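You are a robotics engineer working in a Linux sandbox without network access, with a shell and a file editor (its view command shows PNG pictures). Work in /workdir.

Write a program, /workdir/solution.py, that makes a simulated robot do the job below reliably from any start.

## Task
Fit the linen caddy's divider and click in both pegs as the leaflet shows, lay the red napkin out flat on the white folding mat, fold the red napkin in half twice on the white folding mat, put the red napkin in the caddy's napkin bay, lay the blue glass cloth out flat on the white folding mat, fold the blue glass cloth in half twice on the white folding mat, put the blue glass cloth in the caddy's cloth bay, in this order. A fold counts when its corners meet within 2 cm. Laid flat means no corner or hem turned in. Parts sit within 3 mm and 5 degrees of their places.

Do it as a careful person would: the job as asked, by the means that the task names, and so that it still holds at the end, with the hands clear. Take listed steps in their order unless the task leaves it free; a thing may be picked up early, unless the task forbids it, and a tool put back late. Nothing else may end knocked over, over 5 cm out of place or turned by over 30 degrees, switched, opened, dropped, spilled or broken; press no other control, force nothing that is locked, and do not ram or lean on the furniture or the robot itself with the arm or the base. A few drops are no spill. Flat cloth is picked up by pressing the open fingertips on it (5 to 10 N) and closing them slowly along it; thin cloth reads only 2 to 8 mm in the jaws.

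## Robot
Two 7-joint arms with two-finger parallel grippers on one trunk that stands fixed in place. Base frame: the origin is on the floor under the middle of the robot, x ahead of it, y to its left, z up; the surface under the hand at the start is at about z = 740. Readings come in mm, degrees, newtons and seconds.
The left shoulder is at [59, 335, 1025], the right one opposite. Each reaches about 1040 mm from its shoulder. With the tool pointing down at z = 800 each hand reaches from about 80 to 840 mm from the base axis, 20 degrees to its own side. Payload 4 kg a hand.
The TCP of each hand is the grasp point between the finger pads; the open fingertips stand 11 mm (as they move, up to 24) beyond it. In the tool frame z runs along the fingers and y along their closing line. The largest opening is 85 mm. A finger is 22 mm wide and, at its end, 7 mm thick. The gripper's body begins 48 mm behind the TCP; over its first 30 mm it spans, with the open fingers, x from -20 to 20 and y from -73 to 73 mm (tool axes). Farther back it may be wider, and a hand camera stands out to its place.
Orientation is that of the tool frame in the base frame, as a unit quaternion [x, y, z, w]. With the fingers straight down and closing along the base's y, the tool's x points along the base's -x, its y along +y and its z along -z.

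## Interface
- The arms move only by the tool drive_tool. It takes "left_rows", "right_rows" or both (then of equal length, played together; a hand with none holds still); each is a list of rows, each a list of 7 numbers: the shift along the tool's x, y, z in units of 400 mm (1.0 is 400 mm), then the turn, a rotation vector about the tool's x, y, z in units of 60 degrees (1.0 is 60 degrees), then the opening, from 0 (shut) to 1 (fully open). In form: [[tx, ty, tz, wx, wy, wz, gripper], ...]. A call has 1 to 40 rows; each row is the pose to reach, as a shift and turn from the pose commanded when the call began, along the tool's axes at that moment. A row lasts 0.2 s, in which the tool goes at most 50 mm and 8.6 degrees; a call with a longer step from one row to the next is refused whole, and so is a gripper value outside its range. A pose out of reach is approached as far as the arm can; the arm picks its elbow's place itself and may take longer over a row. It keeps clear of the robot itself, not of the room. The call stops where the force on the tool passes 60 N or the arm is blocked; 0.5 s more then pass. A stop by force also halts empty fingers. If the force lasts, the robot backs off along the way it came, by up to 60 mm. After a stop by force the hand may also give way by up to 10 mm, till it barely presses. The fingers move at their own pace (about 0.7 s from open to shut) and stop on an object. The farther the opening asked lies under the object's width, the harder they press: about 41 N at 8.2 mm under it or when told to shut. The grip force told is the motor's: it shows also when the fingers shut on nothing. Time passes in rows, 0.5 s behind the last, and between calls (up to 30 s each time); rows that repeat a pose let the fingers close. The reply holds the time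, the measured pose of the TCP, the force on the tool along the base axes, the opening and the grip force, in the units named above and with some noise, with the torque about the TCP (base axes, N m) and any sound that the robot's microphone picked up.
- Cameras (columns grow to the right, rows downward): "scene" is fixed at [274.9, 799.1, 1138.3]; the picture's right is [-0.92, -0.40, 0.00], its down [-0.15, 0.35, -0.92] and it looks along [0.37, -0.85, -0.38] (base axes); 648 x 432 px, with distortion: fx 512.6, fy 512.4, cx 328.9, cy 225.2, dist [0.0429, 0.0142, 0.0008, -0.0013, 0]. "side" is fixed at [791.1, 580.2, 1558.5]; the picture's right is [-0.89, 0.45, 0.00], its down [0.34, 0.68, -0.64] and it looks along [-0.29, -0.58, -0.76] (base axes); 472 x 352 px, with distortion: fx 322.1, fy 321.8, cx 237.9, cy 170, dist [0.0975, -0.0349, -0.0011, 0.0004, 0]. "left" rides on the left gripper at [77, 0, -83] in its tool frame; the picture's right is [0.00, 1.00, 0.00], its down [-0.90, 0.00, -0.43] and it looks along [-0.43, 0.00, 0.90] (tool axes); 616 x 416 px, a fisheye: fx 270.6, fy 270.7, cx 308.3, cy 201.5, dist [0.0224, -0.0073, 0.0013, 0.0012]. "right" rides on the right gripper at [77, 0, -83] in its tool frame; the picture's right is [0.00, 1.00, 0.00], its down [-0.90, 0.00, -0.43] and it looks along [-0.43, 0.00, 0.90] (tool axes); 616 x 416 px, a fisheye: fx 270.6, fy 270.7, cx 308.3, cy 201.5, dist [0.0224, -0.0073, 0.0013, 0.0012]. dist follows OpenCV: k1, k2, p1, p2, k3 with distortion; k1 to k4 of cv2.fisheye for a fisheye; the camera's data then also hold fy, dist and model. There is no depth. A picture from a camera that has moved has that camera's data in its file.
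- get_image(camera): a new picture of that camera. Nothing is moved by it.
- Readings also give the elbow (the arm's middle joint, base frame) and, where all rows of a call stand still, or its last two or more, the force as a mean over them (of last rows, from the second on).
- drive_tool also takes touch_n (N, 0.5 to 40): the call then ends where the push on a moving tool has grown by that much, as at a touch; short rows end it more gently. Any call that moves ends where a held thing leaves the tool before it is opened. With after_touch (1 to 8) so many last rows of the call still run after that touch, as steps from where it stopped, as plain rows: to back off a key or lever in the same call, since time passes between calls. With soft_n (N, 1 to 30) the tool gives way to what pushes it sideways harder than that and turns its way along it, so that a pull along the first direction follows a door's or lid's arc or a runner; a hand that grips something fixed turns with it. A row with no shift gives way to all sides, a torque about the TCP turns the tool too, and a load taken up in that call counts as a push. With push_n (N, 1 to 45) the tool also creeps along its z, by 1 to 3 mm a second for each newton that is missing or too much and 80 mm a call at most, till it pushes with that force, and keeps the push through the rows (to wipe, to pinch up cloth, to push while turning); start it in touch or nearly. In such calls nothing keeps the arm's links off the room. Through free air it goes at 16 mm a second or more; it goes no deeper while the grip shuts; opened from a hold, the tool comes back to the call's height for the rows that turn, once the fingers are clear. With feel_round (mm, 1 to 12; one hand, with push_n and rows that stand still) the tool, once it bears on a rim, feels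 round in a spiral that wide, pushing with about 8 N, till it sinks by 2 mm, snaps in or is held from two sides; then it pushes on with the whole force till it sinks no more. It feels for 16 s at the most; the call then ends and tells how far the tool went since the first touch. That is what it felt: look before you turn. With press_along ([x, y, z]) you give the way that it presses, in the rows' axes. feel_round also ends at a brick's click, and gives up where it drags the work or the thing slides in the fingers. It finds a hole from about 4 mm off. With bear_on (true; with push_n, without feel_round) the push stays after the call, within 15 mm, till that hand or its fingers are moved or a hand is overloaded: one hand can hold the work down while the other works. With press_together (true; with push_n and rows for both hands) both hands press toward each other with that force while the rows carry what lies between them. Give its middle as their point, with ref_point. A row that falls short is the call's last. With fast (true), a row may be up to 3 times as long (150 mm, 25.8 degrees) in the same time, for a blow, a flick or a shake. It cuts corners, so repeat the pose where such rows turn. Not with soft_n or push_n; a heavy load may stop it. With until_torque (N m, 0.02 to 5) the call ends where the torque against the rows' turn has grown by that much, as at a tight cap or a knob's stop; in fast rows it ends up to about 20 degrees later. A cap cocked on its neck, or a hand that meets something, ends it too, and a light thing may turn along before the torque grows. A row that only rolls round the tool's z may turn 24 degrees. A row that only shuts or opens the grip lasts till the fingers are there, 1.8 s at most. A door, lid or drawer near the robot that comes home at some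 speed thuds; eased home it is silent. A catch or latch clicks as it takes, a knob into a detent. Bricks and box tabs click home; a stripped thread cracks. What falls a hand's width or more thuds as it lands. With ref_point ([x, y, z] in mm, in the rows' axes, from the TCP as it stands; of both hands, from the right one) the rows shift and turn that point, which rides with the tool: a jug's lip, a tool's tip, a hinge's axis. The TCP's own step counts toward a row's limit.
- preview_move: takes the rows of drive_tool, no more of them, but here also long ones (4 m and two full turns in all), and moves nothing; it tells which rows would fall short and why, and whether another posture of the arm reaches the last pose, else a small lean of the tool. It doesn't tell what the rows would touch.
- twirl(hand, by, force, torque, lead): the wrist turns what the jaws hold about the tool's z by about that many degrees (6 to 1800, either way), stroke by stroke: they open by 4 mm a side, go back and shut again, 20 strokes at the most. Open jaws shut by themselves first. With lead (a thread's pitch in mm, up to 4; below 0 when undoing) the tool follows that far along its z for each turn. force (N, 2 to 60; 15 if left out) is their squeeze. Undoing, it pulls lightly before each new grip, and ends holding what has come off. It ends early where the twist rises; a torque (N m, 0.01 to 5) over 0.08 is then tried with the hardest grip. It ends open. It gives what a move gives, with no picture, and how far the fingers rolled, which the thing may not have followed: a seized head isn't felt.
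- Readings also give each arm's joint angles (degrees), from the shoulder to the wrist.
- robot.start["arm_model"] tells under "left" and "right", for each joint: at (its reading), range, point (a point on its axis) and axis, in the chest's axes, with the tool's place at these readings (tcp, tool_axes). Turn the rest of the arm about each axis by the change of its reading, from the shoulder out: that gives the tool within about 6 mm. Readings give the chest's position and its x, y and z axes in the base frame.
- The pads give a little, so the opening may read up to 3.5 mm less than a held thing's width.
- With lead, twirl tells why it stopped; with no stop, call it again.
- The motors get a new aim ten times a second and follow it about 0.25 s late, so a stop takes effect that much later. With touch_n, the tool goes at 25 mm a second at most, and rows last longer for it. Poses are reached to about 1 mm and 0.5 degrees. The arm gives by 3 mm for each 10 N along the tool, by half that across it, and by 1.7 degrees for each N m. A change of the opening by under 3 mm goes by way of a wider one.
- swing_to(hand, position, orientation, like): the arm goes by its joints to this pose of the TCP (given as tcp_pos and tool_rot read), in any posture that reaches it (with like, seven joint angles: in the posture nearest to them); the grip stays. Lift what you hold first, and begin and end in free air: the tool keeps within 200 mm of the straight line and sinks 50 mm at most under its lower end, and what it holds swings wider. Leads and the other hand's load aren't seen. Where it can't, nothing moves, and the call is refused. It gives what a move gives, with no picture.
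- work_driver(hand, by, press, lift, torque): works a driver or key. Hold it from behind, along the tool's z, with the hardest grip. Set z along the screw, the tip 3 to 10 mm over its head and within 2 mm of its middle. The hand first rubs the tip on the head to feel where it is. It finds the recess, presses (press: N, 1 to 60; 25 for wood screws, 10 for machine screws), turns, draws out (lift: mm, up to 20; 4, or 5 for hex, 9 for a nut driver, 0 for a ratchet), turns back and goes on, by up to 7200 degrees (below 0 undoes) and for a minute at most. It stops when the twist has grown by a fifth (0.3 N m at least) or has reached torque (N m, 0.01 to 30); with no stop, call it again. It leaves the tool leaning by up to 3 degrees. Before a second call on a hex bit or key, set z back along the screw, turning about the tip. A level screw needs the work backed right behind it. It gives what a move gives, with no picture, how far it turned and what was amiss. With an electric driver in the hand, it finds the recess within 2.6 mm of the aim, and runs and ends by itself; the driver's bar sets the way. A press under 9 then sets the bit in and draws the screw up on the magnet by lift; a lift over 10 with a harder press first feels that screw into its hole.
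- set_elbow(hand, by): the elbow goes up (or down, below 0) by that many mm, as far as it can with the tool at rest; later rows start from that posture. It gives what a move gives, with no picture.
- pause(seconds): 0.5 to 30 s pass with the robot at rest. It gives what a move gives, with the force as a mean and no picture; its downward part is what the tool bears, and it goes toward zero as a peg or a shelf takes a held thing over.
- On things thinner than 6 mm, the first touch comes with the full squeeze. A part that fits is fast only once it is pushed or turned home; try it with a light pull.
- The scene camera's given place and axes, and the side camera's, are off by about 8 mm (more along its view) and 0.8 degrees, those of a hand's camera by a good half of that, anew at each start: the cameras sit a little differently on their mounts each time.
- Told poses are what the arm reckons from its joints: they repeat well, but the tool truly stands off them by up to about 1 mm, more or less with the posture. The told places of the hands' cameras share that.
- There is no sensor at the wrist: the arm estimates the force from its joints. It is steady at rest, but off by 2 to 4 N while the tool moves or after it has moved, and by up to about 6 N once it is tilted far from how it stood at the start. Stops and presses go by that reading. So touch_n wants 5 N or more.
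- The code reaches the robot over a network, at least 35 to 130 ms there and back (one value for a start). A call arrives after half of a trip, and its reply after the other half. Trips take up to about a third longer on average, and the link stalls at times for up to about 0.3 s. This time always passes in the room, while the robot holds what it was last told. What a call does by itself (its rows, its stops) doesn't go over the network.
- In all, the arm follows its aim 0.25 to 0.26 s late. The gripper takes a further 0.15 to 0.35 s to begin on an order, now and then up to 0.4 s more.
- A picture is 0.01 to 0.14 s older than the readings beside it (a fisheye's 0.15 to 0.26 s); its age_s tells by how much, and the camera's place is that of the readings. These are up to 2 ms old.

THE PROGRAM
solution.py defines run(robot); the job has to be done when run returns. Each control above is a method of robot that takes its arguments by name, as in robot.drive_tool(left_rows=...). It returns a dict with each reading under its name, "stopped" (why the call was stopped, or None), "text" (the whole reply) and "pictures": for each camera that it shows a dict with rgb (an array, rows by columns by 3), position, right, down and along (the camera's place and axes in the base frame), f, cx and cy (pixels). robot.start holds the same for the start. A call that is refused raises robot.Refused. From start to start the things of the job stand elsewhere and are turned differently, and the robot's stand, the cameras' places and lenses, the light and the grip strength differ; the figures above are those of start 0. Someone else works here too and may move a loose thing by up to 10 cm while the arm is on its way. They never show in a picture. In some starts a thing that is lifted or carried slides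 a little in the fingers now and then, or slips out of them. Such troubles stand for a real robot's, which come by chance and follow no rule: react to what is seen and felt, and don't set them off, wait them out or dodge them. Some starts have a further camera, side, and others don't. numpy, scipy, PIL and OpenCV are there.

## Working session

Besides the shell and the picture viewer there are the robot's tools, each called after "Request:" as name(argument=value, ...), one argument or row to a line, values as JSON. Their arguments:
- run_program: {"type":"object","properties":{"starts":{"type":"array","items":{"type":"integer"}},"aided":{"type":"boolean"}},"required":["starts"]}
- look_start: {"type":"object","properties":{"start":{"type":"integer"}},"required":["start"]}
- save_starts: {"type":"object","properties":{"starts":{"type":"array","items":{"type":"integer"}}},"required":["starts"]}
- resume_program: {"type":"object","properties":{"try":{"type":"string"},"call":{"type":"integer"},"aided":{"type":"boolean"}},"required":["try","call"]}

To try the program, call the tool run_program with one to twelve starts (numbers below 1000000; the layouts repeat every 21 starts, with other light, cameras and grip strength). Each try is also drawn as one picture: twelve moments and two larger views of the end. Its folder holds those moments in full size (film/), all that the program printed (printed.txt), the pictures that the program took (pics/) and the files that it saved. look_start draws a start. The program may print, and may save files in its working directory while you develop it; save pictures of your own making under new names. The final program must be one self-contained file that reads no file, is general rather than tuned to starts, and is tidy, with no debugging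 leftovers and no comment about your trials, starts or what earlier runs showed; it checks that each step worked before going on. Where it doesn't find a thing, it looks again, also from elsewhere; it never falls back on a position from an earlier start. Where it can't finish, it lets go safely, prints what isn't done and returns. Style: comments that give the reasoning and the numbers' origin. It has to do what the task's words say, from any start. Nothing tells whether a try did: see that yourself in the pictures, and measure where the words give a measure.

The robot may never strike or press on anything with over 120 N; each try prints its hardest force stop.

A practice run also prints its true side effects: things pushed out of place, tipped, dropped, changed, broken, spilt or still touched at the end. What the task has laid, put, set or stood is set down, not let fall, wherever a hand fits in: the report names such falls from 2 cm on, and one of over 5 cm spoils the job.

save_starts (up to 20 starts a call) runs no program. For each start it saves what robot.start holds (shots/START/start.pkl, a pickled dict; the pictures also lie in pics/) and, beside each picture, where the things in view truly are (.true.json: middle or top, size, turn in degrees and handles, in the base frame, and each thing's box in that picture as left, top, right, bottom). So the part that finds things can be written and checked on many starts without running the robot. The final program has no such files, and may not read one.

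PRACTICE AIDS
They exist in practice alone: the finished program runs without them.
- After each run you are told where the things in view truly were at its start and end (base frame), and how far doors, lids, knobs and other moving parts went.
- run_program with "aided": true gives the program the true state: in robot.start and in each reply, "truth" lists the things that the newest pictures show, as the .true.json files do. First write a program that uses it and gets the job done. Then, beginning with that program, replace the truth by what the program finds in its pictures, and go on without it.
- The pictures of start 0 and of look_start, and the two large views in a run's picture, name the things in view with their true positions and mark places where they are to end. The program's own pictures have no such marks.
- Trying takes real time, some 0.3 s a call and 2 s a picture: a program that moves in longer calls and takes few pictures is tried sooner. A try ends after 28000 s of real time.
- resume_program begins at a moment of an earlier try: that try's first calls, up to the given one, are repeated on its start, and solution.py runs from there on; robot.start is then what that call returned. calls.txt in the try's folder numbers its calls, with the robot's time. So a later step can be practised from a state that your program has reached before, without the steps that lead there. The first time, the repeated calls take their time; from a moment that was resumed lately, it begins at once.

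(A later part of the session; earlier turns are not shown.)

```bash
cd /workdir; cat src/30_eyes.py src/40_find.py src/50_bench.py
```

```text
# ---------------------------------------------------------------- pictures

TABLE = 740.0  # height of the work surface, as the robot's description gives it


def camera_axes(cam):
    return np.array([cam['right'], cam['down'], cam['along']], float).T


def remounted(cam, error):
    """A picture's camera after a shift (mm) and a turn (degrees) in its own axes."""
    axes = camera_axes(cam)
    turned = axes @ Rotation.from_rotvec(np.radians(error[3:])).as_matrix()
    return dict(cam, position=cam['position'] + axes @ error[:3],
                right=turned[:, 0], down=turned[:, 1], along=turned[:, 2])


def free_pixels(cam, place, axes, opening):
    """The pixels of a hand's picture that lie inside the lens circle and show no gripper."""
    rows, columns = np.indices(cam['rgb'].shape[:2])
    free = (np.hypot(columns - cam['cx'], rows - cam['cy']) < 1.08 * cam['f']).astype(np.uint8)
    # Cross-sections (half width, inner y, outer y, z) of a finger and of the body, 2 mm too large.
    gap, tip = opening / 2, 26 - 13 * (opening / Robot.FULL) ** 3
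    pad = [(13, gap - 2, gap + 10, tip), (14, gap - 2, gap + 12, tip - 40)]
    links = [(19, gap - 4, gap + 24, tip - 40), (20, 0, 48 + gap / 2, -62)]
    body = [(39, 0, 48, -62), (42, 0, 76, -85)]
    for side in (1, -1):
        for part in (pad, links, body):
            ends = np.array([[(x, side * y, z) for x in (-half, half) for y in np.linspace(inner, outer, 5)]
                             for half, inner, outer, z in part])
            points = np.concatenate([ends[0] + (ends[1] - ends[0]) * s for s in np.linspace(0, 1, 5)])
            cv2.fillConvexPoly(free, cv2.convexHull(project(cam, points @ axes.T + place).astype(np.int32)), 0)
    return free


class TopView:
    """A picture redrawn as seen from straight above, true to scale on the level z."""

    def __init__(self, cam, centre, half, z, scale=1.0):
        self.cam, self.scale, self.z = cam, scale, z
        self.origin = np.array(centre[:2], float) - half
        steps = np.arange(0, 2 * half, scale)
        self.grid = np.stack(np.meshgrid(self.origin[0] + steps, self.origin[1] + steps, [z], indexing='ij'), -1)[:, :, 0]
        pixels = project(cam, self.grid).astype(np.float32)
        self.rgb = cv2.remap(cam['rgb'], pixels, None, cv2.INTER_LINEAR)
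        self.seen = cv2.remap(cam['free'], pixels, None, cv2.INTER_NEAREST) > 0

    def points(self, cells):
        """Base-frame points of cells given as OpenCV gives them (column, row)."""
        flat = self.origin + np.asarray(cells, float)[..., ::-1] * self.scale
        return np.concatenate([flat, np.full_like(flat[..., :1], self.z)], -1)

    def sample(self, values, points):
        cells = (np.asarray(points, float)[..., :2] - self.origin) / self.scale
        return ndimage.map_coordinates(values.astype(np.float32), np.moveaxis(cells, -1, 0), order=1, mode='nearest')


def mount_error(pictures, centre):
    """How a hand camera sits off its told place, from pictures of one scene out of several poses.

    The rays to a feature from two poses must meet."""
    sift, found = cv2.SIFT_create(contrastThreshold=0.012), []
    for cam in pictures:
        view = TopView(cam, centre, 450, TABLE + 10, 1.2)
        marks, looks = sift.detectAndCompute(cv2.cvtColor(view.rgb, cv2.COLOR_RGB2GRAY),
                                             ndimage.binary_erosion(view.seen, iterations=8).astype(np.uint8))
        if len(marks) > 1:
            found.append((cam, view.points([mark.pt for mark in marks]), looks))
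    pairs = []
    for (one, here, looks), (other, there, others) in itertools.combinations(found, 2):
        # Things on the table are under 60 mm high, so a true match is never far off in the top view.
        nearby = (np.linalg.norm(here[:, None] - there, axis=2) < 45).astype(np.uint8)
        matches = [m[0] for m in cv2.BFMatcher().knnMatch(looks, others, k=2, mask=nearby)
                   if len(m) == 2 and m[0].distance < min(0.75 * m[1].distance, 250)]
        if matches:
            pairs.append((one, project(one, here[[m.queryIdx for m in matches]]),
                          other, project(other, there[[m.trainIdx for m in matches]])))

    def misses(error):
        """By how many pixels each pair of rays fails to meet."""
        out = [np.zeros(0)]
        for one, here, other, there in pairs:
            one, other = remounted(one, error), remounted(other, error)
            a, b, base = rays(one, here), rays(other, there), unit(other['position'] - one['position'])
            out.append(one['f'] * np.cross(a, b) @ base / np.sqrt((np.cross(base, a) ** 2 + np.cross(base, b) ** 2).sum(1)))
        return np.concatenate(out)

    usual = np.array([4, 4, 7, 0.4, 0.4, 0.4])  # the description's figures for a hand camera
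    error = np.zeros(6)
    for limit in (10, 4, 2, 1.2):
        good = np.abs(misses(error)) < limit
        error = optimize.least_squares(lambda e: np.r_[misses(e)[good] / 0.4, e / usual], error, loss='soft_l1').x
    return error


def shaded(cam, tint):
    """Add maps that run from 0 to 1 for the colours of the job; they are NaN where nothing is seen.

    They rest on colour ratios, which shadows leave alone. Against the mat's white, log(r/g) and
    log(b/g) are about (0.17, -0.25) for wood, (0.8, 0) for the red things and (-0.4, 0.4) for the
    blue ones; the divider is neutral and half as bright as the mat."""
    rgb = cv2.GaussianBlur(cam['rgb'].astype(np.float32), (0, 0), 0.7) / tint + 6
    r, b = np.log(rgb[..., 0] / rgb[..., 1]), np.log(rgb[..., 2] / rgb[..., 1])
    light = rgb.max(2)
    neutral = np.clip(1.3 - np.hypot(r, b) / 0.2, 0, 1)
    sample = (cam['free'] > 0) & (neutral > 0.8) & (cam['rgb'].max(2) < 245)
    light /= max(np.percentile(light[sample], 80) if sample.any() else 0, np.median(light[cam['free'] > 0]))
    maps = {'red': (r + np.minimum(b, 0)) / 0.45, 'blue': np.minimum(2 * b, b - r) / 0.45, 'light': light / 2,
            'white': np.minimum(neutral, (light - 0.3) / 0.25),
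            'grey': np.minimum(neutral, np.minimum((0.75 - light) / 0.2, (light - 0.1) / 0.1))}
    return dict(cam, **{name: np.where(cam['free'] > 0, np.clip(values, 0, 1), np.nan).astype(np.float32)
                        for name, values in maps.items()})


def shown(cam, name, points):
    """One of the maps of shaded() at points of the base frame."""
    return ndimage.map_coordinates(cam[name], np.moveaxis(project(cam, points)[..., ::-1], -1, 0), order=1, cval=np.nan)


class Eyes:
    """The hand cameras, corrected for how they sit on their mounts and for their colour casts."""

    def __init__(self, bot):
        self.bot = bot
        self.error = {h: np.zeros(6) for h in HANDS}
        self.tint = {h: np.ones(3, np.float32) for h in HANDS}
        self.album = {h: [self.noted(h, bot.state['pictures'][h])] if h in bot.state['pictures'] else [] for h in HANDS}

    def noted(self, hand, cam):
        cam = {key: np.array(value) if isinstance(value, list) else value for key, value in cam.items()}
        return dict(cam, hand=hand, gripper=(self.bot.place(hand), self.bot.axes(hand), self.bot.opening(hand)))

    def masked(self, cam):
        return dict(cam, free=free_pixels(remounted(cam, self.error[cam['hand']]), *cam['gripper']))

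    def corrected(self, cam):
        return shaded(remounted(self.masked(cam), self.error[cam['hand']]), self.tint[cam['hand']])

    def learn_mount(self, hand, centre):
        self.error[hand] = mount_error([self.masked(cam) for cam in self.album[hand]], centre)
        print('mount', hand, self.error[hand].round(2))  #DEV

    def learn_tint(self, hand, mat):
        """The mat is white, so its colour in the pictures is the camera's cast."""
        points = mat + grid(np.arange(-120, 121, 12), np.arange(-120, 121, 12), 0)
        colours = []
        for cam in map(self.corrected, self.album[hand]):
            columns, rows = project(cam, points[shown(cam, 'white', points) > 0.3]).astype(int).T
            colours.append(cam['rgb'][rows, columns])
        colours = np.concatenate(colours)
        if len(colours) > 50:
            tint = np.median(colours / colours.mean(1, keepdims=True), 0)
            self.tint[hand] = tint.astype(np.float32)

    def look(self, hand, learn=None):
        """A new picture. With `learn` (the place looked at) it also serves to refine the mount."""
        cam = self.noted(hand, self.bot.picture(hand))
        if learn is not None and len(self.album[hand]) < 8:
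            self.album[hand].append(cam)
            self.learn_mount(hand, learn)
        return self.corrected(cam)

    def view(self, hand, target, height, yaws=None, back=0.0, learn=False):
        """Go where the target can be seen, and look. Two rows of rest outlast the picture's age."""
        self.bot.travel({hand: self.bot.viewing(hand, target, height, yaws, back)}, rest=2)
        return self.look(hand, target if learn else None)


# ---------------------------------------------------------------- finding rigid things
# A pose is (x, y, z, yaw, pitch, roll). All sizes were measured on the things themselves.

MAT_TOP = TABLE + 2
MAT_HALF = np.array([172.0, 175.0])
CADDY_FLOOR, CADDY_RIM = TABLE + 4, TABLE + 40
SOCKET_ALONG, SOCKET_ASIDE = 100.0, 110.7  # from the middle of the divider's slot
BAY_ALONG = 98.0
HOLDER_TOP = TABLE + 14
DIVIDER_OUTLINE = [(-94, -25), (94, -25), (94, 11), (30, 25), (-30, 25), (-94, 11)]
PEG_CIRCLES = np.array([(14, 11), (9, 11), (-6, 9), (-14, 4)], float)  # height and radius: cap, body, stem
PEG_LYING = 82.0  # on the rims of its cap and body a peg lies 8 degrees off level


def pose_axes(poses):
    return Rotation.from_euler('ZYX', np.asarray(poses)[..., 3:], degrees=True).as_matrix()


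def slab(outline, thickness, spacing):
    """A flat shape in its x-z plane, as a function from eye points to its silhouette and outward ways."""
    corners = np.insert(np.array(outline, float), 1, 0, axis=1)
    edges = np.roll(corners, -1, 0) - corners
    counts = np.ceil(np.linalg.norm(edges, axis=1) / spacing).astype(int)
    points = np.concatenate([c + e * (np.arange(n)[:, None] + 0.5) / n for c, e, n in zip(corners, edges, counts)])
    along = np.repeat(unit(edges), counts, 0)
    normal = np.array([0.0, 1.0, 0.0])

    def silhouette(eyes):
        outward = unit(np.cross(along, eyes[:, None] - points)) * -np.sign(eyes[:, None, 1:2])
        return points + np.sign(outward[..., 1:2]) * normal * thickness / 2, outward
    return silhouette


def peg_silhouette(eyes):
    """Like a slab's function: the peg's outermost point for each of 20 ways across the line of sight."""
    side = unit(np.cross(eyes, UP + 1e-6))[:, None]
    angles = (np.arange(20)[:, None] + 0.5) * np.pi / 10
    outward = np.cos(angles) * side + np.sin(angles) * np.cross(unit(eyes)[:, None], side)
    level = outward * [1, 1, 0]
    circle = PEG_CIRCLES[(np.stack([outward[..., 2], np.linalg.norm(level, axis=2)], -1) @ PEG_CIRCLES.T).argmax(2)]
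    return circle[..., :1] * UP + circle[..., 1:] * unit(level), outward


MAT_SHAPE = slab(MAT_HALF * [(-1, -1), (1, -1), (1, 1), (-1, 1)], 0, 30)
DIVIDER_SHAPE = slab(DIVIDER_OUTLINE, 4, 12)


def contrast(shape, pictures, colour, poses, gap):
    """For each pose, how much more of a colour lies `gap` mm inside the silhouette than outside it."""
    poses = np.atleast_2d(poses)
    axes, steps = pose_axes(poses), []
    for cam in pictures:
        points, outward = shape(np.einsum('hij,hi->hj', axes, cam['position'] - poses[:, :3]))
        inner, outer = (shown(cam, colour, poses[:, None, :3] + (points + s * outward) @ axes.transpose(0, 2, 1))
                        for s in (-gap, gap))
        steps.append(inner - outer)
    steps = np.concatenate(steps, 1)
    # A silhouette that is mostly hidden or out of view must not pass as a good one.
    return np.nansum(steps, 1) / np.maximum(np.isfinite(steps).sum(1), 0.7 * steps.shape[1] / len(pictures) ** 0.5)


def fitted(shape, pictures, colour, seeds, spread, keep=1):
    """The pose of best contrast and that contrast, by an ever narrower random search from the best seeds."""
    seeds, rng, fits = np.array(seeds, float), np.random.default_rng(0), []
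    scores = np.concatenate([contrast(shape, pictures, colour, part, 6)
                             for part in np.array_split(seeds, len(seeds) // 4000 + 1)])
    for pose in seeds[np.argsort(-scores)[:keep]]:
        width = np.array(spread, float)
        for gap in np.geomspace(6, 1.5, 12):
            trials = pose + width * rng.standard_normal((160, 6))
            best = trials[np.argsort(-contrast(shape, pictures, colour, trials, gap))[:16]]
            pose, width = best.mean(0), 0.65 * best.std(0) + 0.35 * width
        fits.append((pose, contrast(shape, pictures, colour, pose, 2.5)[0]))
    return max(fits, key=lambda fit: fit[1])


def find_mat(pictures):
    seeds = grid(np.arange(300, 760, 10), np.arange(-350, 200, 10), MAT_TOP, np.arange(-24, 25, 6), 0, 90)
    pose, score = fitted(MAT_SHAPE, pictures, 'white', seeds, (6, 6, 0, 3, 0, 0), keep=3)
    print('mat', pose.round(1), round(score, 2))  #DEV
    return pose if score > 0.3 else None


def spots(cam, colour, centre, half, z, radius, hollow):
    """Places where a round patch of a colour (`hollow`: one with a dark hole) shows on a level, best first."""
    places = TopView(cam, centre, half, z, 1.0).grid
    values, light = np.nan_to_num(shown(cam, colour, places)), np.nan_to_num(shown(cam, 'light', places))

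    def ring(image, inner, outer):
        distance = np.hypot(*np.indices((51, 51)) - 25)
        weights = (np.clip(outer - distance + 0.5, 0, 1) - np.clip(inner - distance + 0.5, 0, 1) * (inner > 0)).astype(np.float32)
        return cv2.filter2D(image, -1, weights / weights.sum())
    if hollow:
        score = ring(values, radius + 2, radius + 5) ** 2 * (1 - ring(light, 0, radius) / (ring(light, radius, radius + 4) + 0.01))
    else:
        score = ring(values, 0, radius) - ring(values, radius + 8, radius + 14)
    found = []
    for row, column in np.argwhere((score == ndimage.maximum_filter(score, 21)) & (score > 0.2))[:200]:
        weights = np.clip(score - 0.8 * score[row, column], 0, None)[max(row - 5, 0):row + 6, max(column - 5, 0):column + 6]
        near = places[max(row - 5, 0):row + 6, max(column - 5, 0):column + 6]
        found.append((float(score[row, column]), np.tensordot(weights / weights.sum(), near, 2)))
    return sorted(found, key=lambda spot: -spot[0])[:12]


class Caddy:
    """The caddy's frame, from its red and blue socket. x runs from red to blue, y toward the sockets."""

    def __init__(self, red, blue):
        self.x = unit(at(blue - red, 0))
        self.y = np.cross(UP, self.x)
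        self.middle = at((red + blue) / 2 - SOCKET_ASIDE * self.y, CADDY_FLOOR)

    def socket(self, colour):
        return at(self.middle + SOCKET_ASIDE * self.y + self.x * SOCKET_ALONG * (1 if colour == 'blue' else -1), CADDY_RIM)

    def bay(self, colour):
        """Napkins go beside the red socket and cloths beside the blue one, as the floor's lettering says."""
        return self.middle + self.x * BAY_ALONG * (1 if colour == 'blue' else -1)

    def local(self, points):
        return (np.asarray(points) - self.middle) @ np.array([self.x, self.y, UP]).T

    def obstacles(self):
        corners = [self.middle + 194.5 * a * self.x + 97.5 * b * self.y for a, b in ((-1, -1), (1, -1), (1, 1), (-1, 1))]
        return [(corners[k - 1], corners[k], 2, CADDY_RIM) for k in range(4)] + [
            (self.middle - 94 * self.y, self.middle + 94 * self.y, 3, CADDY_FLOOR + 50)] + [
            (self.socket(colour), self.socket(colour), 15, CADDY_RIM + 20) for colour in ('red', 'blue')]


def find_caddy(pictures, centre, half, pegged=()):
    """The best red and blue pair at the sockets' spacing. Open sockets show a hole, pegged ones a cap."""
    pairs = []
    for cam in pictures:
        found = [spots(cam, colour, centre, half, *((CADDY_RIM + 12, 11, False) if colour in pegged else (CADDY_RIM, 4.5, True)))
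                 for colour in ('red', 'blue')]
        for (one, red), (other, blue) in itertools.product(*found):
            miss = abs(np.linalg.norm((blue - red)[:2]) - 2 * SOCKET_ALONG)
            if miss < (12 if pegged else 6):
                pairs.append((min(one, other) - miss / 50, red, blue))
    if not pairs:
        return None
    score, red, blue = max(pairs, key=lambda pair: pair[0])
    print('sockets', round(score, 2), red.round(1), blue.round(1), len(pairs))  #DEV
    return Caddy(red, blue)


def find_divider(pictures, centre, half):
    """The divider standing on its holder, somewhere around a point."""
    steps = np.arange(-half, half + 1, 7)
    seeds = grid(centre[0] + steps, centre[1] + steps, HOLDER_TOP + 25, np.arange(58, 123, 8), 0, 0)
    pose, score = fitted(DIVIDER_SHAPE, pictures, 'grey', seeds, (5, 5, 0, 4, 0, 0), keep=4)
    print('divider', pose.round(1), round(score, 2))  #DEV
    return pose if score > 0.3 else None


def fit_peg(pictures, colour, point, floor=MAT_TOP - 1):
    """A peg near a point: on its stem, on its cap or on its side. Standing wins a near tie."""
    rise = 3.0 if len(pictures) > 1 else 0.0
    fits = [fitted(peg_silhouette, pictures, colour, grid(point[0] + np.arange(-12, 13, 4), point[1] + np.arange(-12, 13, 4),
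                                                          floor + height, yaws, pitch, 0), (3, 3, rise, swing, 0, 0), keep)
            for height, pitch, yaws, swing, keep in ((14, 0, 0, 0, 1), (14, 180, 0, 0, 1),
                                                     (9.7, PEG_LYING, np.arange(0, 360, 30), 15, 3))]
    print('  peg', colour, [(f[0][:5].round().tolist(), round(f[1], 2)) for f in fits])  #DEV
    return max(fits, key=lambda fit: fit[1] + 0.03 * (fit[0][4] == 0))


def find_peg(pictures, colour, centre, half, caddy):
    """The loose peg of a colour. Print, sockets and cloth don't keep a peg's silhouette from all sides."""
    def crowded(place):
        around = place + np.array([radius * heading(a) for radius in (30, 40) for a in range(0, 360, 15)])
        return np.median([np.mean(shown(cam, colour, around) > 0.5) for cam in pictures
                          if shown(cam, colour, place[None])[0] > 0.5] or [1]) > 0.15

    places = []
    for _, place in sorted((spot for cam in pictures for spot in spots(cam, colour, centre, half, TABLE + 17, 9, False)),
                           key=lambda spot: -spot[0]):
        if all(np.linalg.norm((place - other)[:2]) > 22 for other in places + [caddy.socket(colour)]) and not crowded(place):
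            places.append(place)
    fits = [fit_peg(pictures, colour, place) for place in places[:4]]
    pose, score = max(fits, key=lambda fit: fit[1], default=(None, 0))
    return pose if score > 0.45 else None


# ---------------------------------------------------------------- the workplace

class Bench:
    """The robot, its cameras and what is known of the table."""

    def __init__(self, robot):
        self.bot = Robot(robot)
        self.eyes = Eyes(self.bot)
        self.mat = None  # the middle of its top
        self.mat_axes = None
        self.caddy = None
        self.pegged = []  # the colours of the pegs that are in
        self.holder = []  # as obstacles
        self.overview = []

    def survey(self):
        """Look over the table from three sides with each hand: it shows the things and calibrates the cameras."""
        bot, eyes = self.bot, self.eyes
        posts = {'left': np.array([480.0, 200, 1010]), 'right': np.array([480.0, -230, 1010])}
        for hand in HANDS:
            # The arms may start wound up; a swing brings each into the elbow-up posture.
            if not bot.swing(hand, posts[hand], tool(0, 15)):
                bot.travel({hand: (posts[hand], tool(0, 15), None)})
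        bot.go({h: [(None, None, 0)] for h in HANDS}, rest=3)
        bot.empty = {h: bot.opening(h) for h in HANDS}
        print('empty', bot.empty)  #DEV
        for yaw, lean in ((80, 40), (-80, 40), (0, 15)):
            bot.go({h: [(posts[h], tool(yaw, lean), bot.FULL)] for h in HANDS}, rest=2)
            for hand in HANDS:
                eyes.album[hand].append(eyes.noted(hand, bot.picture(hand)))
        for hand in HANDS:
            eyes.learn_mount(hand, posts[hand])
        taken = eyes.album['left'][-3:] + eyes.album['right'][-3:]
        mat = find_mat([eyes.corrected(cam) for cam in taken[1:4] + taken[5:]])
        if mat is None:
            raise Setback('the mat is not to be seen')
        self.mat, self.mat_axes = mat[:3], turn(UP, mat[3])
        for hand in HANDS:
            eyes.learn_tint(hand, self.mat)
        self.overview = [eyes.corrected(cam) for cam in taken]
        self.caddy = find_caddy(self.overview, self.mat + [0, 200, 0], 450)
        if self.caddy is None:
            self.search_caddy()

    def alone(self, hand):
        """Park the other hand."""
        other = HANDS[hand == 'left']
        if np.linalg.norm(self.bot.place(other) - self.bot.parked(other)[0]) > 20:
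            self.bot.travel({other: self.bot.parked(other)})

    def search_caddy(self):
        self.alone('left')
        for along, aside in ((0, 380), (200, 380), (-120, 380), (0, 200)):
            target = self.mat + [along, aside, 0]
            self.caddy = find_caddy([self.eyes.view('left', target, 330)], target, 350, self.pegged)
            if self.caddy:
                return
        raise Setback("the caddy's sockets are not to be seen")

    def measure_caddy(self):
        """Look straight down on the sockets. Returns the picture."""
        for _ in range(2):
            target = (self.caddy.socket('red') + self.caddy.socket('blue')) / 2
            cam = self.eyes.view('left', target, 220, yaws=bearing(self.caddy.x) + np.array([90, -90]), learn=True)
            found = find_caddy([cam], target, 250, self.pegged)
            if found:
                self.caddy = found
                return cam
            self.search_caddy()
        raise Setback("the caddy's sockets are not to be seen")

    def obstacles(self):
        return self.caddy.obstacles() + self.holder

    def on_mat(self, x, y, z=MAT_TOP):
        return at(self.mat + self.mat_axes @ [x, y, 0], z)

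    def floor(self, point):
        """The height of what a thing at this place lies on."""
        if np.all(np.abs(self.caddy.local(point)[:2]) < [194, 97]):
            return CADDY_FLOOR
        return MAT_TOP if np.all(np.abs((point - self.mat) @ self.mat_axes)[:2] < MAT_HALF) else TABLE
```

```bash
cd /workdir; cat src/70_outline.py src/75_hands.py
```

```text
# ---------------------------------------------------------------- seeing cloth

CLOTH_SIDES = {'red': np.array([290.0, 290.0]), 'blue': np.array([263.0, 303.0])}  # measured lying flat

Vertex = collections.namedtuple('Vertex', 'index point inward angle')


class Outline:
    """A cloth's outline from above: points 2 mm apart, counter-clockwise."""

    def __init__(self, rim, whole):
        self.whole = whole
        flat = rim[:, :2].astype(np.float32)
        if cv2.contourArea(flat, oriented=True) < 0:
            rim = rim[::-1]
        run = np.r_[0, np.cumsum(length(np.diff(rim, axis=0, append=rim[:1])))]
        self.rim = np.stack([np.interp(np.arange(0, run[-1], 2), run[:-1], values, period=run[-1]) for values in rim.T], -1)
        self.area = cv2.contourArea(flat)
        box = cv2.boxPoints(cv2.minAreaRect(flat))
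        self.box = np.insert(box if cv2.contourArea(box, oriented=True) > 0 else box[::-1], 2, rim[0, 2], axis=1).astype(float)
        self.middle = self.box.mean(0)

    def vertices(self):
        """The convex bends of the outline, judged over 24 mm each way."""
        before, after = (np.roll(self.rim, shift, 0) - self.rim for shift in (12, -12))
        angles = np.where(np.cross(after, before)[:, 2] > 0, angle(before, after), 180)
        return [Vertex(k, self.rim[k], unit(unit(before[k]) + unit(after[k])), angles[k])
                for k in np.flatnonzero((angles == ndimage.minimum_filter1d(angles, 21, mode='wrap')) & (angles < 150))]

    def stretch(self, first, last):
        return np.roll(self.rim, -first, 0)[:(last - first) % len(self.rim) + 1]

    def waviness(self, first, last):
        """How far the outline between two of its points strays from the straight line."""
        part = self.stretch(first, last)
        return length(np.cross(part - part[0], unit(part[-1] - part[0]))).max()

    def corners(self):
        """The four corners of a flat cloth, and how far short of each it ends.

        A corner is where its two hems would meet. Hems bow by 10 mm, so each is followed only near
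        the corner, yet beyond the 25 mm that a pinched tip spoils."""
        def meeting(one, other):
            lines = []
            for part in (one, other):
                dx, dy, x, y = cv2.fitLine(part[:, :2].astype(np.float32), cv2.DIST_HUBER, 2, 0.01, 0.01).ravel()
                lines.append((dy, -dx, dx * y - dy * x))
            meet = np.cross(*lines)
            return at(meet / (meet[2] + 1e-9), self.box[0, 2])

        found = []
        for corner in self.box:
            rim = np.roll(self.rim, -int(length(self.rim - corner).argmin()), 0)
            point = meeting(rim[14:48], rim[-48:-14])
            found.append(point if length(point - corner) < 45 and angle(rim[40] - rim[14], rim[-40] - rim[-14]) < 115 else corner)
        return np.array(found), np.array([length(self.rim - corner).min() for corner in found])

    def nearest(self, point):
        return int(length(self.rim - point).argmin())


def outline_in(cam, colour, centre, allowed, z=MAT_TOP + 2):
    """The largest patch of a colour where `allowed` holds, or None if it is too small for a cloth."""
    view = TopView(cam, centre, 330, z)
    patch = ((np.nan_to_num(shown(cam, colour, view.grid)) > 0.5) & allowed(view.grid)).astype(np.uint8)
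    # The glass cloth's white stripes are 6 mm wide.
    patch = cv2.morphologyEx(patch, cv2.MORPH_CLOSE, cv2.getStructuringElement(cv2.MORPH_ELLIPSE, (13, 13)))
    patch = cv2.morphologyEx(patch, cv2.MORPH_OPEN, np.ones((3, 3)))
    rim = max(cv2.findContours(patch, cv2.RETR_EXTERNAL, cv2.CHAIN_APPROX_NONE)[0], key=cv2.contourArea, default=None)
    if rim is None or cv2.contourArea(rim) < 4000:
        return None
    columns, rows = rim[:, 0].T
    whole = ndimage.binary_erosion(view.seen, iterations=4)[rows, columns].all()
    return Outline(ndimage.gaussian_filter1d(view.points(rim[:, 0]), 1.5, axis=0, mode='wrap'), whole)


def see_cloth(bench, colour, around):
    """The cloth's outline from straight above. It is sought around a point first, then all over the table."""
    bot = bench.bot

    def on_table(points):
        # The floor tiles, which are red too, show beyond the table's edge, 25 mm before the mat.
        x, y, _ = np.moveaxis((points - bench.mat) @ bench.mat_axes, -1, 0)
        for p in MASKS: x = np.where(length((points - p)[..., :2]) < 22, 999, x)  #DEV
        return (x > -MAT_HALF[0] - 22) & (x < 330) & (bench.caddy.local(points)[..., 1] < 95)

    for target in [around] + [bench.on_mat(x, y) for x, y in ((0, -350), (0, 0), (30, 290), (50, -620))]:
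        for height in (420, 470, 500):
            hand = 'right' if target[1] < 130 else 'left'
            other = HANDS[hand == 'left']
            bot.travel({hand: bot.viewing(hand, target, height), other: bot.parked(other)}, rest=2)
            cam = bench.eyes.look(hand)
            outline = outline_in(cam, colour, target, on_table)
            sketch(bench, colour, cam, outline, target)  #DEV
            if outline is None:
                break
            if outline.whole and length((outline.middle - target)[:2]) < 130:
                return outline
            target = outline.middle
        else:
            return outline
    raise Setback('the %s cloth is not to be seen' % colour)


# ---------------------------------------------------------------- handling cloth

# A point of a hand's course. `tips` are places for the fingertips' lowest point, all with the same
# tool axes. The fingers close along `way`. `pitch` puts the wrist ahead along the way and `roll` to
# the left of it; each degree that reach takes from the pitch costs `firm`.
Station = collections.namedtuple('Station', 'tips way pitch firm opening roll', defaults=(0, 0))
# A pinch: the outer finger lands `outside` an edge and the inner one `width` mm farther `inward`.
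# Of that width the outer finger covers `sweep`. It is lower by `drop`, which lets it scrape the mat.
Grip = collections.namedtuple('Grip', 'edge inward width outside sweep drop')

WIPE = 38.0
LEANS = np.arange(-44, 45, 4.0)


def edge_grip(bench, edge, inward, width, outside=6, drop=2.2):
    """A pinch on the cloth's edge. The wider it is, the better it holds and the more it kinks the cloth.

    The inner finger holds the cloth still and the outer one sweeps, but only as far as the mat's
    edge if it lands beside the mat: it would catch on that step."""
    steps = np.arange(0, width + 1, 2.0)
    ends = edge + (steps[:, None, None] - outside) * inward + np.outer([-11, 11], np.cross(UP, inward))
    inside = (MAT_HALF - np.abs((ends - bench.mat) @ bench.mat_axes)[..., :2]).min(2).max(1)
    catches = inside[0] < 2 and inside.max() > -2
    return Grip(edge, inward, width, outside, steps[np.argmax(inside > -4)] if catches else width, drop)


def anchor(grip):
    """Where the fingers meet."""
    return grip.edge + (grip.sweep - grip.outside) * grip.inward


def pinch_station(bench, grip):
    outer, inner = (grip.edge + (along - grip.outside) * grip.inward for along in (0, grip.width))
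    drop = grip.drop + bench.floor(inner) - bench.floor(outer)
    return Station([at((outer + inner) / 2, bench.floor(outer))], grip.inward, -np.degrees(drop / grip.width), 4, grip.width)


def release_station(tips, way, pitch=15, wipe=WIPE):
    """Pinched cloth stands upright in the jaws; pitched ahead, it falls forward when they open."""
    return Station([tips, tips + wipe * way], way, pitch, 0.6, 16)


def hand_options(bench, hand, course, facing, liked):
    """For each lean about the closing line that the hand may grip with: its cost and the poses along a course.

    `liked` is the lean of a grip that is already made. A pinch that is still to make has to be about
    upright, since a leaning fingertip scrapes the mat with one corner only."""
    arm, every = bench.bot.arm[hand], np.arange(len(LEANS))
    gripping = LEANS if liked is None else np.full(len(LEANS), liked)
    total, chosen, wound = (0.3 * np.abs(gripping) + np.interp(course[0].opening, (35, 45), (0.07, 0.025)) * gripping ** 2) * (liked is None), [], None
    for tips, way, pitch, firm, opening, roll in course:
        # Only in free air may the hand roll otherwise than wished.
        changes, rolls = grid(np.arange(-60, 61, 5) if firm < 1 else [0],
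                              roll + np.arange(-45, 46, 15) if firm < 0.3 else [roll]).T
        axes = turn(np.cross(UP, way), pitch + changes) @ tool(bearing(way) + 90 * facing, LEANS[:, None] - facing * rolls)
        offsets = -TIP * axes[..., 2] + (np.abs(axes[..., 2, :2]) @ [11, opening / 2 + 4])[..., None] * UP
        cost = firm * np.abs(changes) + 0.12 * np.abs(rolls - roll)
        for point in tips:
            cost = cost + np.interp(arm.slack(point + offsets, axes), (-300, 6, 60), (900, 1, 0))
            if point[2] < CADDY_FLOOR + 70:
                cost = cost + 8 * np.maximum(4 - clearance(point + offsets, axes, opening, bench.obstacles()), 0)
        # A change of lean twists the cloth in the jaws, and the last joint can't pass from one of its ends to the other.
        twist = np.abs(LEANS - gripping[:, None])[..., None]
        cost = cost + (1e3 * twist if firm >= 1 else firm * (0.2 * twist + 0.012 * twist ** 2))
        last_joint = arm.wrist(tips[0] + offsets, axes)[3]
        if wound is not None:
            cost = cost + np.maximum(np.abs(last_joint - wound[:, None, None]) - 100, 0)
        if not chosen and liked is not None:
            cost = cost + 1e3 * (every[:, None] != every)[..., None]
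        best = np.unravel_index(cost.reshape(len(LEANS), -1).argmin(1), last_joint.shape)
        total, wound = total + cost[(every, *best)], last_joint[best]
        chosen.append([(tips[0] + offset, rot, None) for offset, rot in zip(offsets[best], axes[best])])
    return list(zip(total, zip(*chosen)))


def plan(bench, courses, facings=None, leans=None):
    """The cheapest poses along one or two hands' courses that keep the arms apart, and their cost.

    A facing is 1 for the camera left of the way and -1 for right."""
    options = [sorted((option for facing in ((1, -1) if facings is None else facings[hand])
                       for option in hand_options(bench, hand, course, facing, leans[hand] if leans else None)),
                      key=lambda option: option[0])[:20] for hand, course in courses.items()]
    for choice in sorted(itertools.product(*options), key=lambda choice: sum(cost for cost, _ in choice)):
        poses = {hand: list(option[1]) for hand, option in zip(courses, choice)}
        if len(poses) == 1 or all(bench.bot.gap(*pair) > 28 for pair in zip(poses['left'], poses['right'])):
            return sum(cost for cost, _ in choice), poses
    return np.inf, None


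def lean_of(axes):
    return np.degrees(np.arcsin(axes[2, 0]))


def facing_of(axes, way):
    return 1 if np.cross(way, axes[:, 0])[2] > 0 else -1


def facing_away(grips):
    """Facings that keep two hands' cameras on their outer sides."""
    middle = np.mean([anchor(grip) for grip in grips.values()], 0)
    return {h: (1 if np.cross(grip.inward, anchor(grip) - middle)[2] > 0 else -1,) for h, grip in grips.items()}


def hover(bench, grips, poses):
    """Go above the first poses of the courses, and tell whether the robot finds all of them in reach."""
    bot = bench.bot
    for hand in set(HANDS) - set(grips):
        bench.alone(HANDS[hand == 'left'])
    bot.travel({h: (poses[h][0][0] + 35 * UP, poses[h][0][1], grip.width) for h, grip in grips.items()}, rest=2)
    bot.raise_elbows(grips)
    joints(bench, 'hover')  #DEV
    return bot.reaches(poses)


def first_in_reach(bench, options):
    """Hover for the cheapest of (cost, grips, poses, ...) that the robot can carry out, and return it."""
    for option in sorted(options, key=lambda option: option[0])[:4]:
        if option[0] < 150 and hover(bench, *option[1:3]):
            return option
    raise Setback('the arms would not reach')


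def pinch(bench, grips, poses, tries=3):
    """Press the open fingertips down and close them slowly, then lift a little to see that they hold."""
    bot = bench.bot
    for attempt in range(tries):
        # A miss has pushed the edge in, so the next try is wider on that side.
        widths = {h: min(grip.width + P['wider'] * attempt, bot.FULL) for h, grip in grips.items()}
        sweeps = {h: (2 * grip.sweep / grip.width - 1) * grip.inward for h, grip in grips.items()}
        bot.go({h: [(poses[h][0][0] + 0.4 * (widths[h] - grip.width) * sweeps[h] + rise * UP, poses[h][0][1], widths[h])
                    for rise in (22, 22, 22, 4)[0 if attempt else 2:]] for h, grip in grips.items()}, step=30, rest=1)
        first = dict(widths)  #DEV
        for _ in range(3):
            # A row that only shuts would last till the fingers are there, hence the 0.3 mm to and fro.
            widths = {h: bot.opening(h) for h in grips}
            shares = np.r_[0, 0, np.linspace(0, 1, 3 + int(max(widths.values()) / 5)), 1]
            if not bot.drive({h: [(bot.place(h) + 0.42 * widths[h] * share * sweeps[h] + 0.3 * (k % 2) * grip.inward,
                                   bot.axes(h), widths[h] * (1 - share)) for k, share in enumerate(shares)]
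                              for h, grip in grips.items()}, push_n=P['press'])['stopped']:
                break
        # The first 4 mm only take the push off, which lets the jaws finish closing.
        bot.drive({h: [(bot.place(h) + rise * UP + (rise - 4) / 2 * sweeps[h], bot.axes(h), 0) for rise in (4, 5, 12, 19, 19)] for h in grips})
        print('  pinched', [(h[0], 'W%d' % first[h], 'lean%d' % lean_of(bot.axes(h)), bot.opening(h)) for h in grips], in_jaws(bench, grips))  #DEV
        grips = {h: grip for h, grip in grips.items() if not bot.holding(h, 1.15)}
        if not grips:
            return
    raise Setback('the fingers missed the cloth')


def room_ahead(bench, place, axes, opening, way, wanted):
    """How much of a wanted way a hand can go before it comes within 3 mm of the caddy or the holder."""
    steps = np.arange(0, wanted + 1, 2.0)
    blocked = clearance(place + steps[:, None] * way, axes, opening, bench.obstacles()) < 3
    return steps[max(blocked.argmax() - 1, 0)] if blocked.any() else wanted


def release(bench, ways, wipe=WIPE):
    """Open while moving on, so that the rear finger stays behind the cloth and then strokes it down."""
    bot = bench.bot
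    starts = {h: bot.place(h) for h in ways}
    room = {h: room_ahead(bench, starts[h], bot.axes(h), 16, way, wipe) for h, way in ways.items()}
    bot.drive({h: [(starts[h] + min(ahead, room[h]) * way, bot.axes(h), 16) for ahead in (0, 1, 3, 5, 6, 6)] for h, way in ways.items()})
    bot.go({h: [(starts[h] + room[h] * way + rise * UP, None, None) for rise in (0, 30)] for h, way in ways.items()}, step=12)


def stroke(bench, strokes):
    """Sweep shut fingertips along just over the cloth; they turn down what stands up or is turned in on top.

    `strokes` gives each hand's start and end for the fingertips' lowest point."""
    bot, ways = bench.bot, {}
    for hand, (start, end) in strokes.items():
        axes, way = bot.arm[hand].eased([start, end], bot.axes(hand), TIP), unit(end - start)
        place = start - TIP * axes[:, 2] + np.abs(axes[2, :2]) @ [11, 7] * UP
        last = place + room_ahead(bench, place, axes, 0, way, length(end - start)) * way
        ways[hand] = [(point, axes, 0) for point in (place + 30 * UP, place + 20 * UP, place, last, last + 30 * UP)]
    bot.go({h: way[:3] for h, way in ways.items()}, step=25, rest=1)
    bot.go({h: way[3:] for h, way in ways.items()}, step=12)


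def stroke_once(bench, start, end):
    """A stroke by whichever hand is better placed."""
    course = [Station([start, end], unit(end - start), 0, 0.5)]
    _, poses = min((plan(bench, {hand: course}, leans={hand: 0}) for hand in HANDS), key=lambda option: option[0])
    (hand, ((place, axes, _),)), = poses.items()
    bench.bot.travel({hand: (place + 30 * UP, axes, 0), HANDS[hand == 'left']: bench.bot.parked(HANDS[hand == 'left'])})
    stroke(bench, {hand: (start, end)})


def drag(bench, hand):
    """Let the cloth hang from one hand and lay it out toward the right, so that a corner trails on the mat."""
    bot = bench.bot
    start, end = bench.on_mat(10, 135), bench.on_mat(P['drag_x'], -215)
    way = unit(end - start)
    # The longest hang is the diagonal, 420 mm.
    course = [Station([start + (end - start) * share + rise * UP], way, 10, 0.1)
              for share, rise in ((0, 420), (0.05, 330), (0.45, 150), (0.86, 45))]
    poses = plan(bench, {hand: course + [release_station(end + 6 * UP, way, 25)]}, leans={hand: 0})[1][hand]
    bot.travel({hand: poses[0]}, rest=2, level=1020)
    bot.raise_elbows([hand])
    bot.go({hand: poses[1:]}, step=35)
    head = bot.tips(hand)
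    release(bench, {hand: way})
    return head, way


def put_down(bench):
    """After a setback: lay down whatever cloth is still held, and lift the hands clear."""
    bot = bench.bot
    high = [h for h in HANDS if bot.holding(h) and bot.tips(h)[2] > CADDY_RIM][-1:]
    free = [h for h in HANDS if h not in high]
    try:
        bot.go({h: [(None, None, max(bot.asked[h], 30))] * 3 for h in free})
        bot.travel({h: bot.parked(h) for h in free})
        for hand in high:
            drag(bench, hand)
    except Setback as trouble:
        print('  put_down:', trouble)  #DEV
        # The plain way: down as far as the hand gets, and open there.
        for hand in HANDS:
            if bot.holding(hand):
                place, axes, _ = bot.pose(hand)
                level = CADDY_RIM + 60 if clearance(at(place, MAT_TOP + 45), axes, 30, bench.obstacles()) < 5 else MAT_TOP + 45
                bot.drive({hand: bot.between(bot.pose(hand), (at(place, level), axes, 0), 14)})
            bot.drive({hand: [(bot.place(hand) + rise * UP, bot.axes(hand), 40) for rise in (0, 0, 0, 30, 60)]})
```

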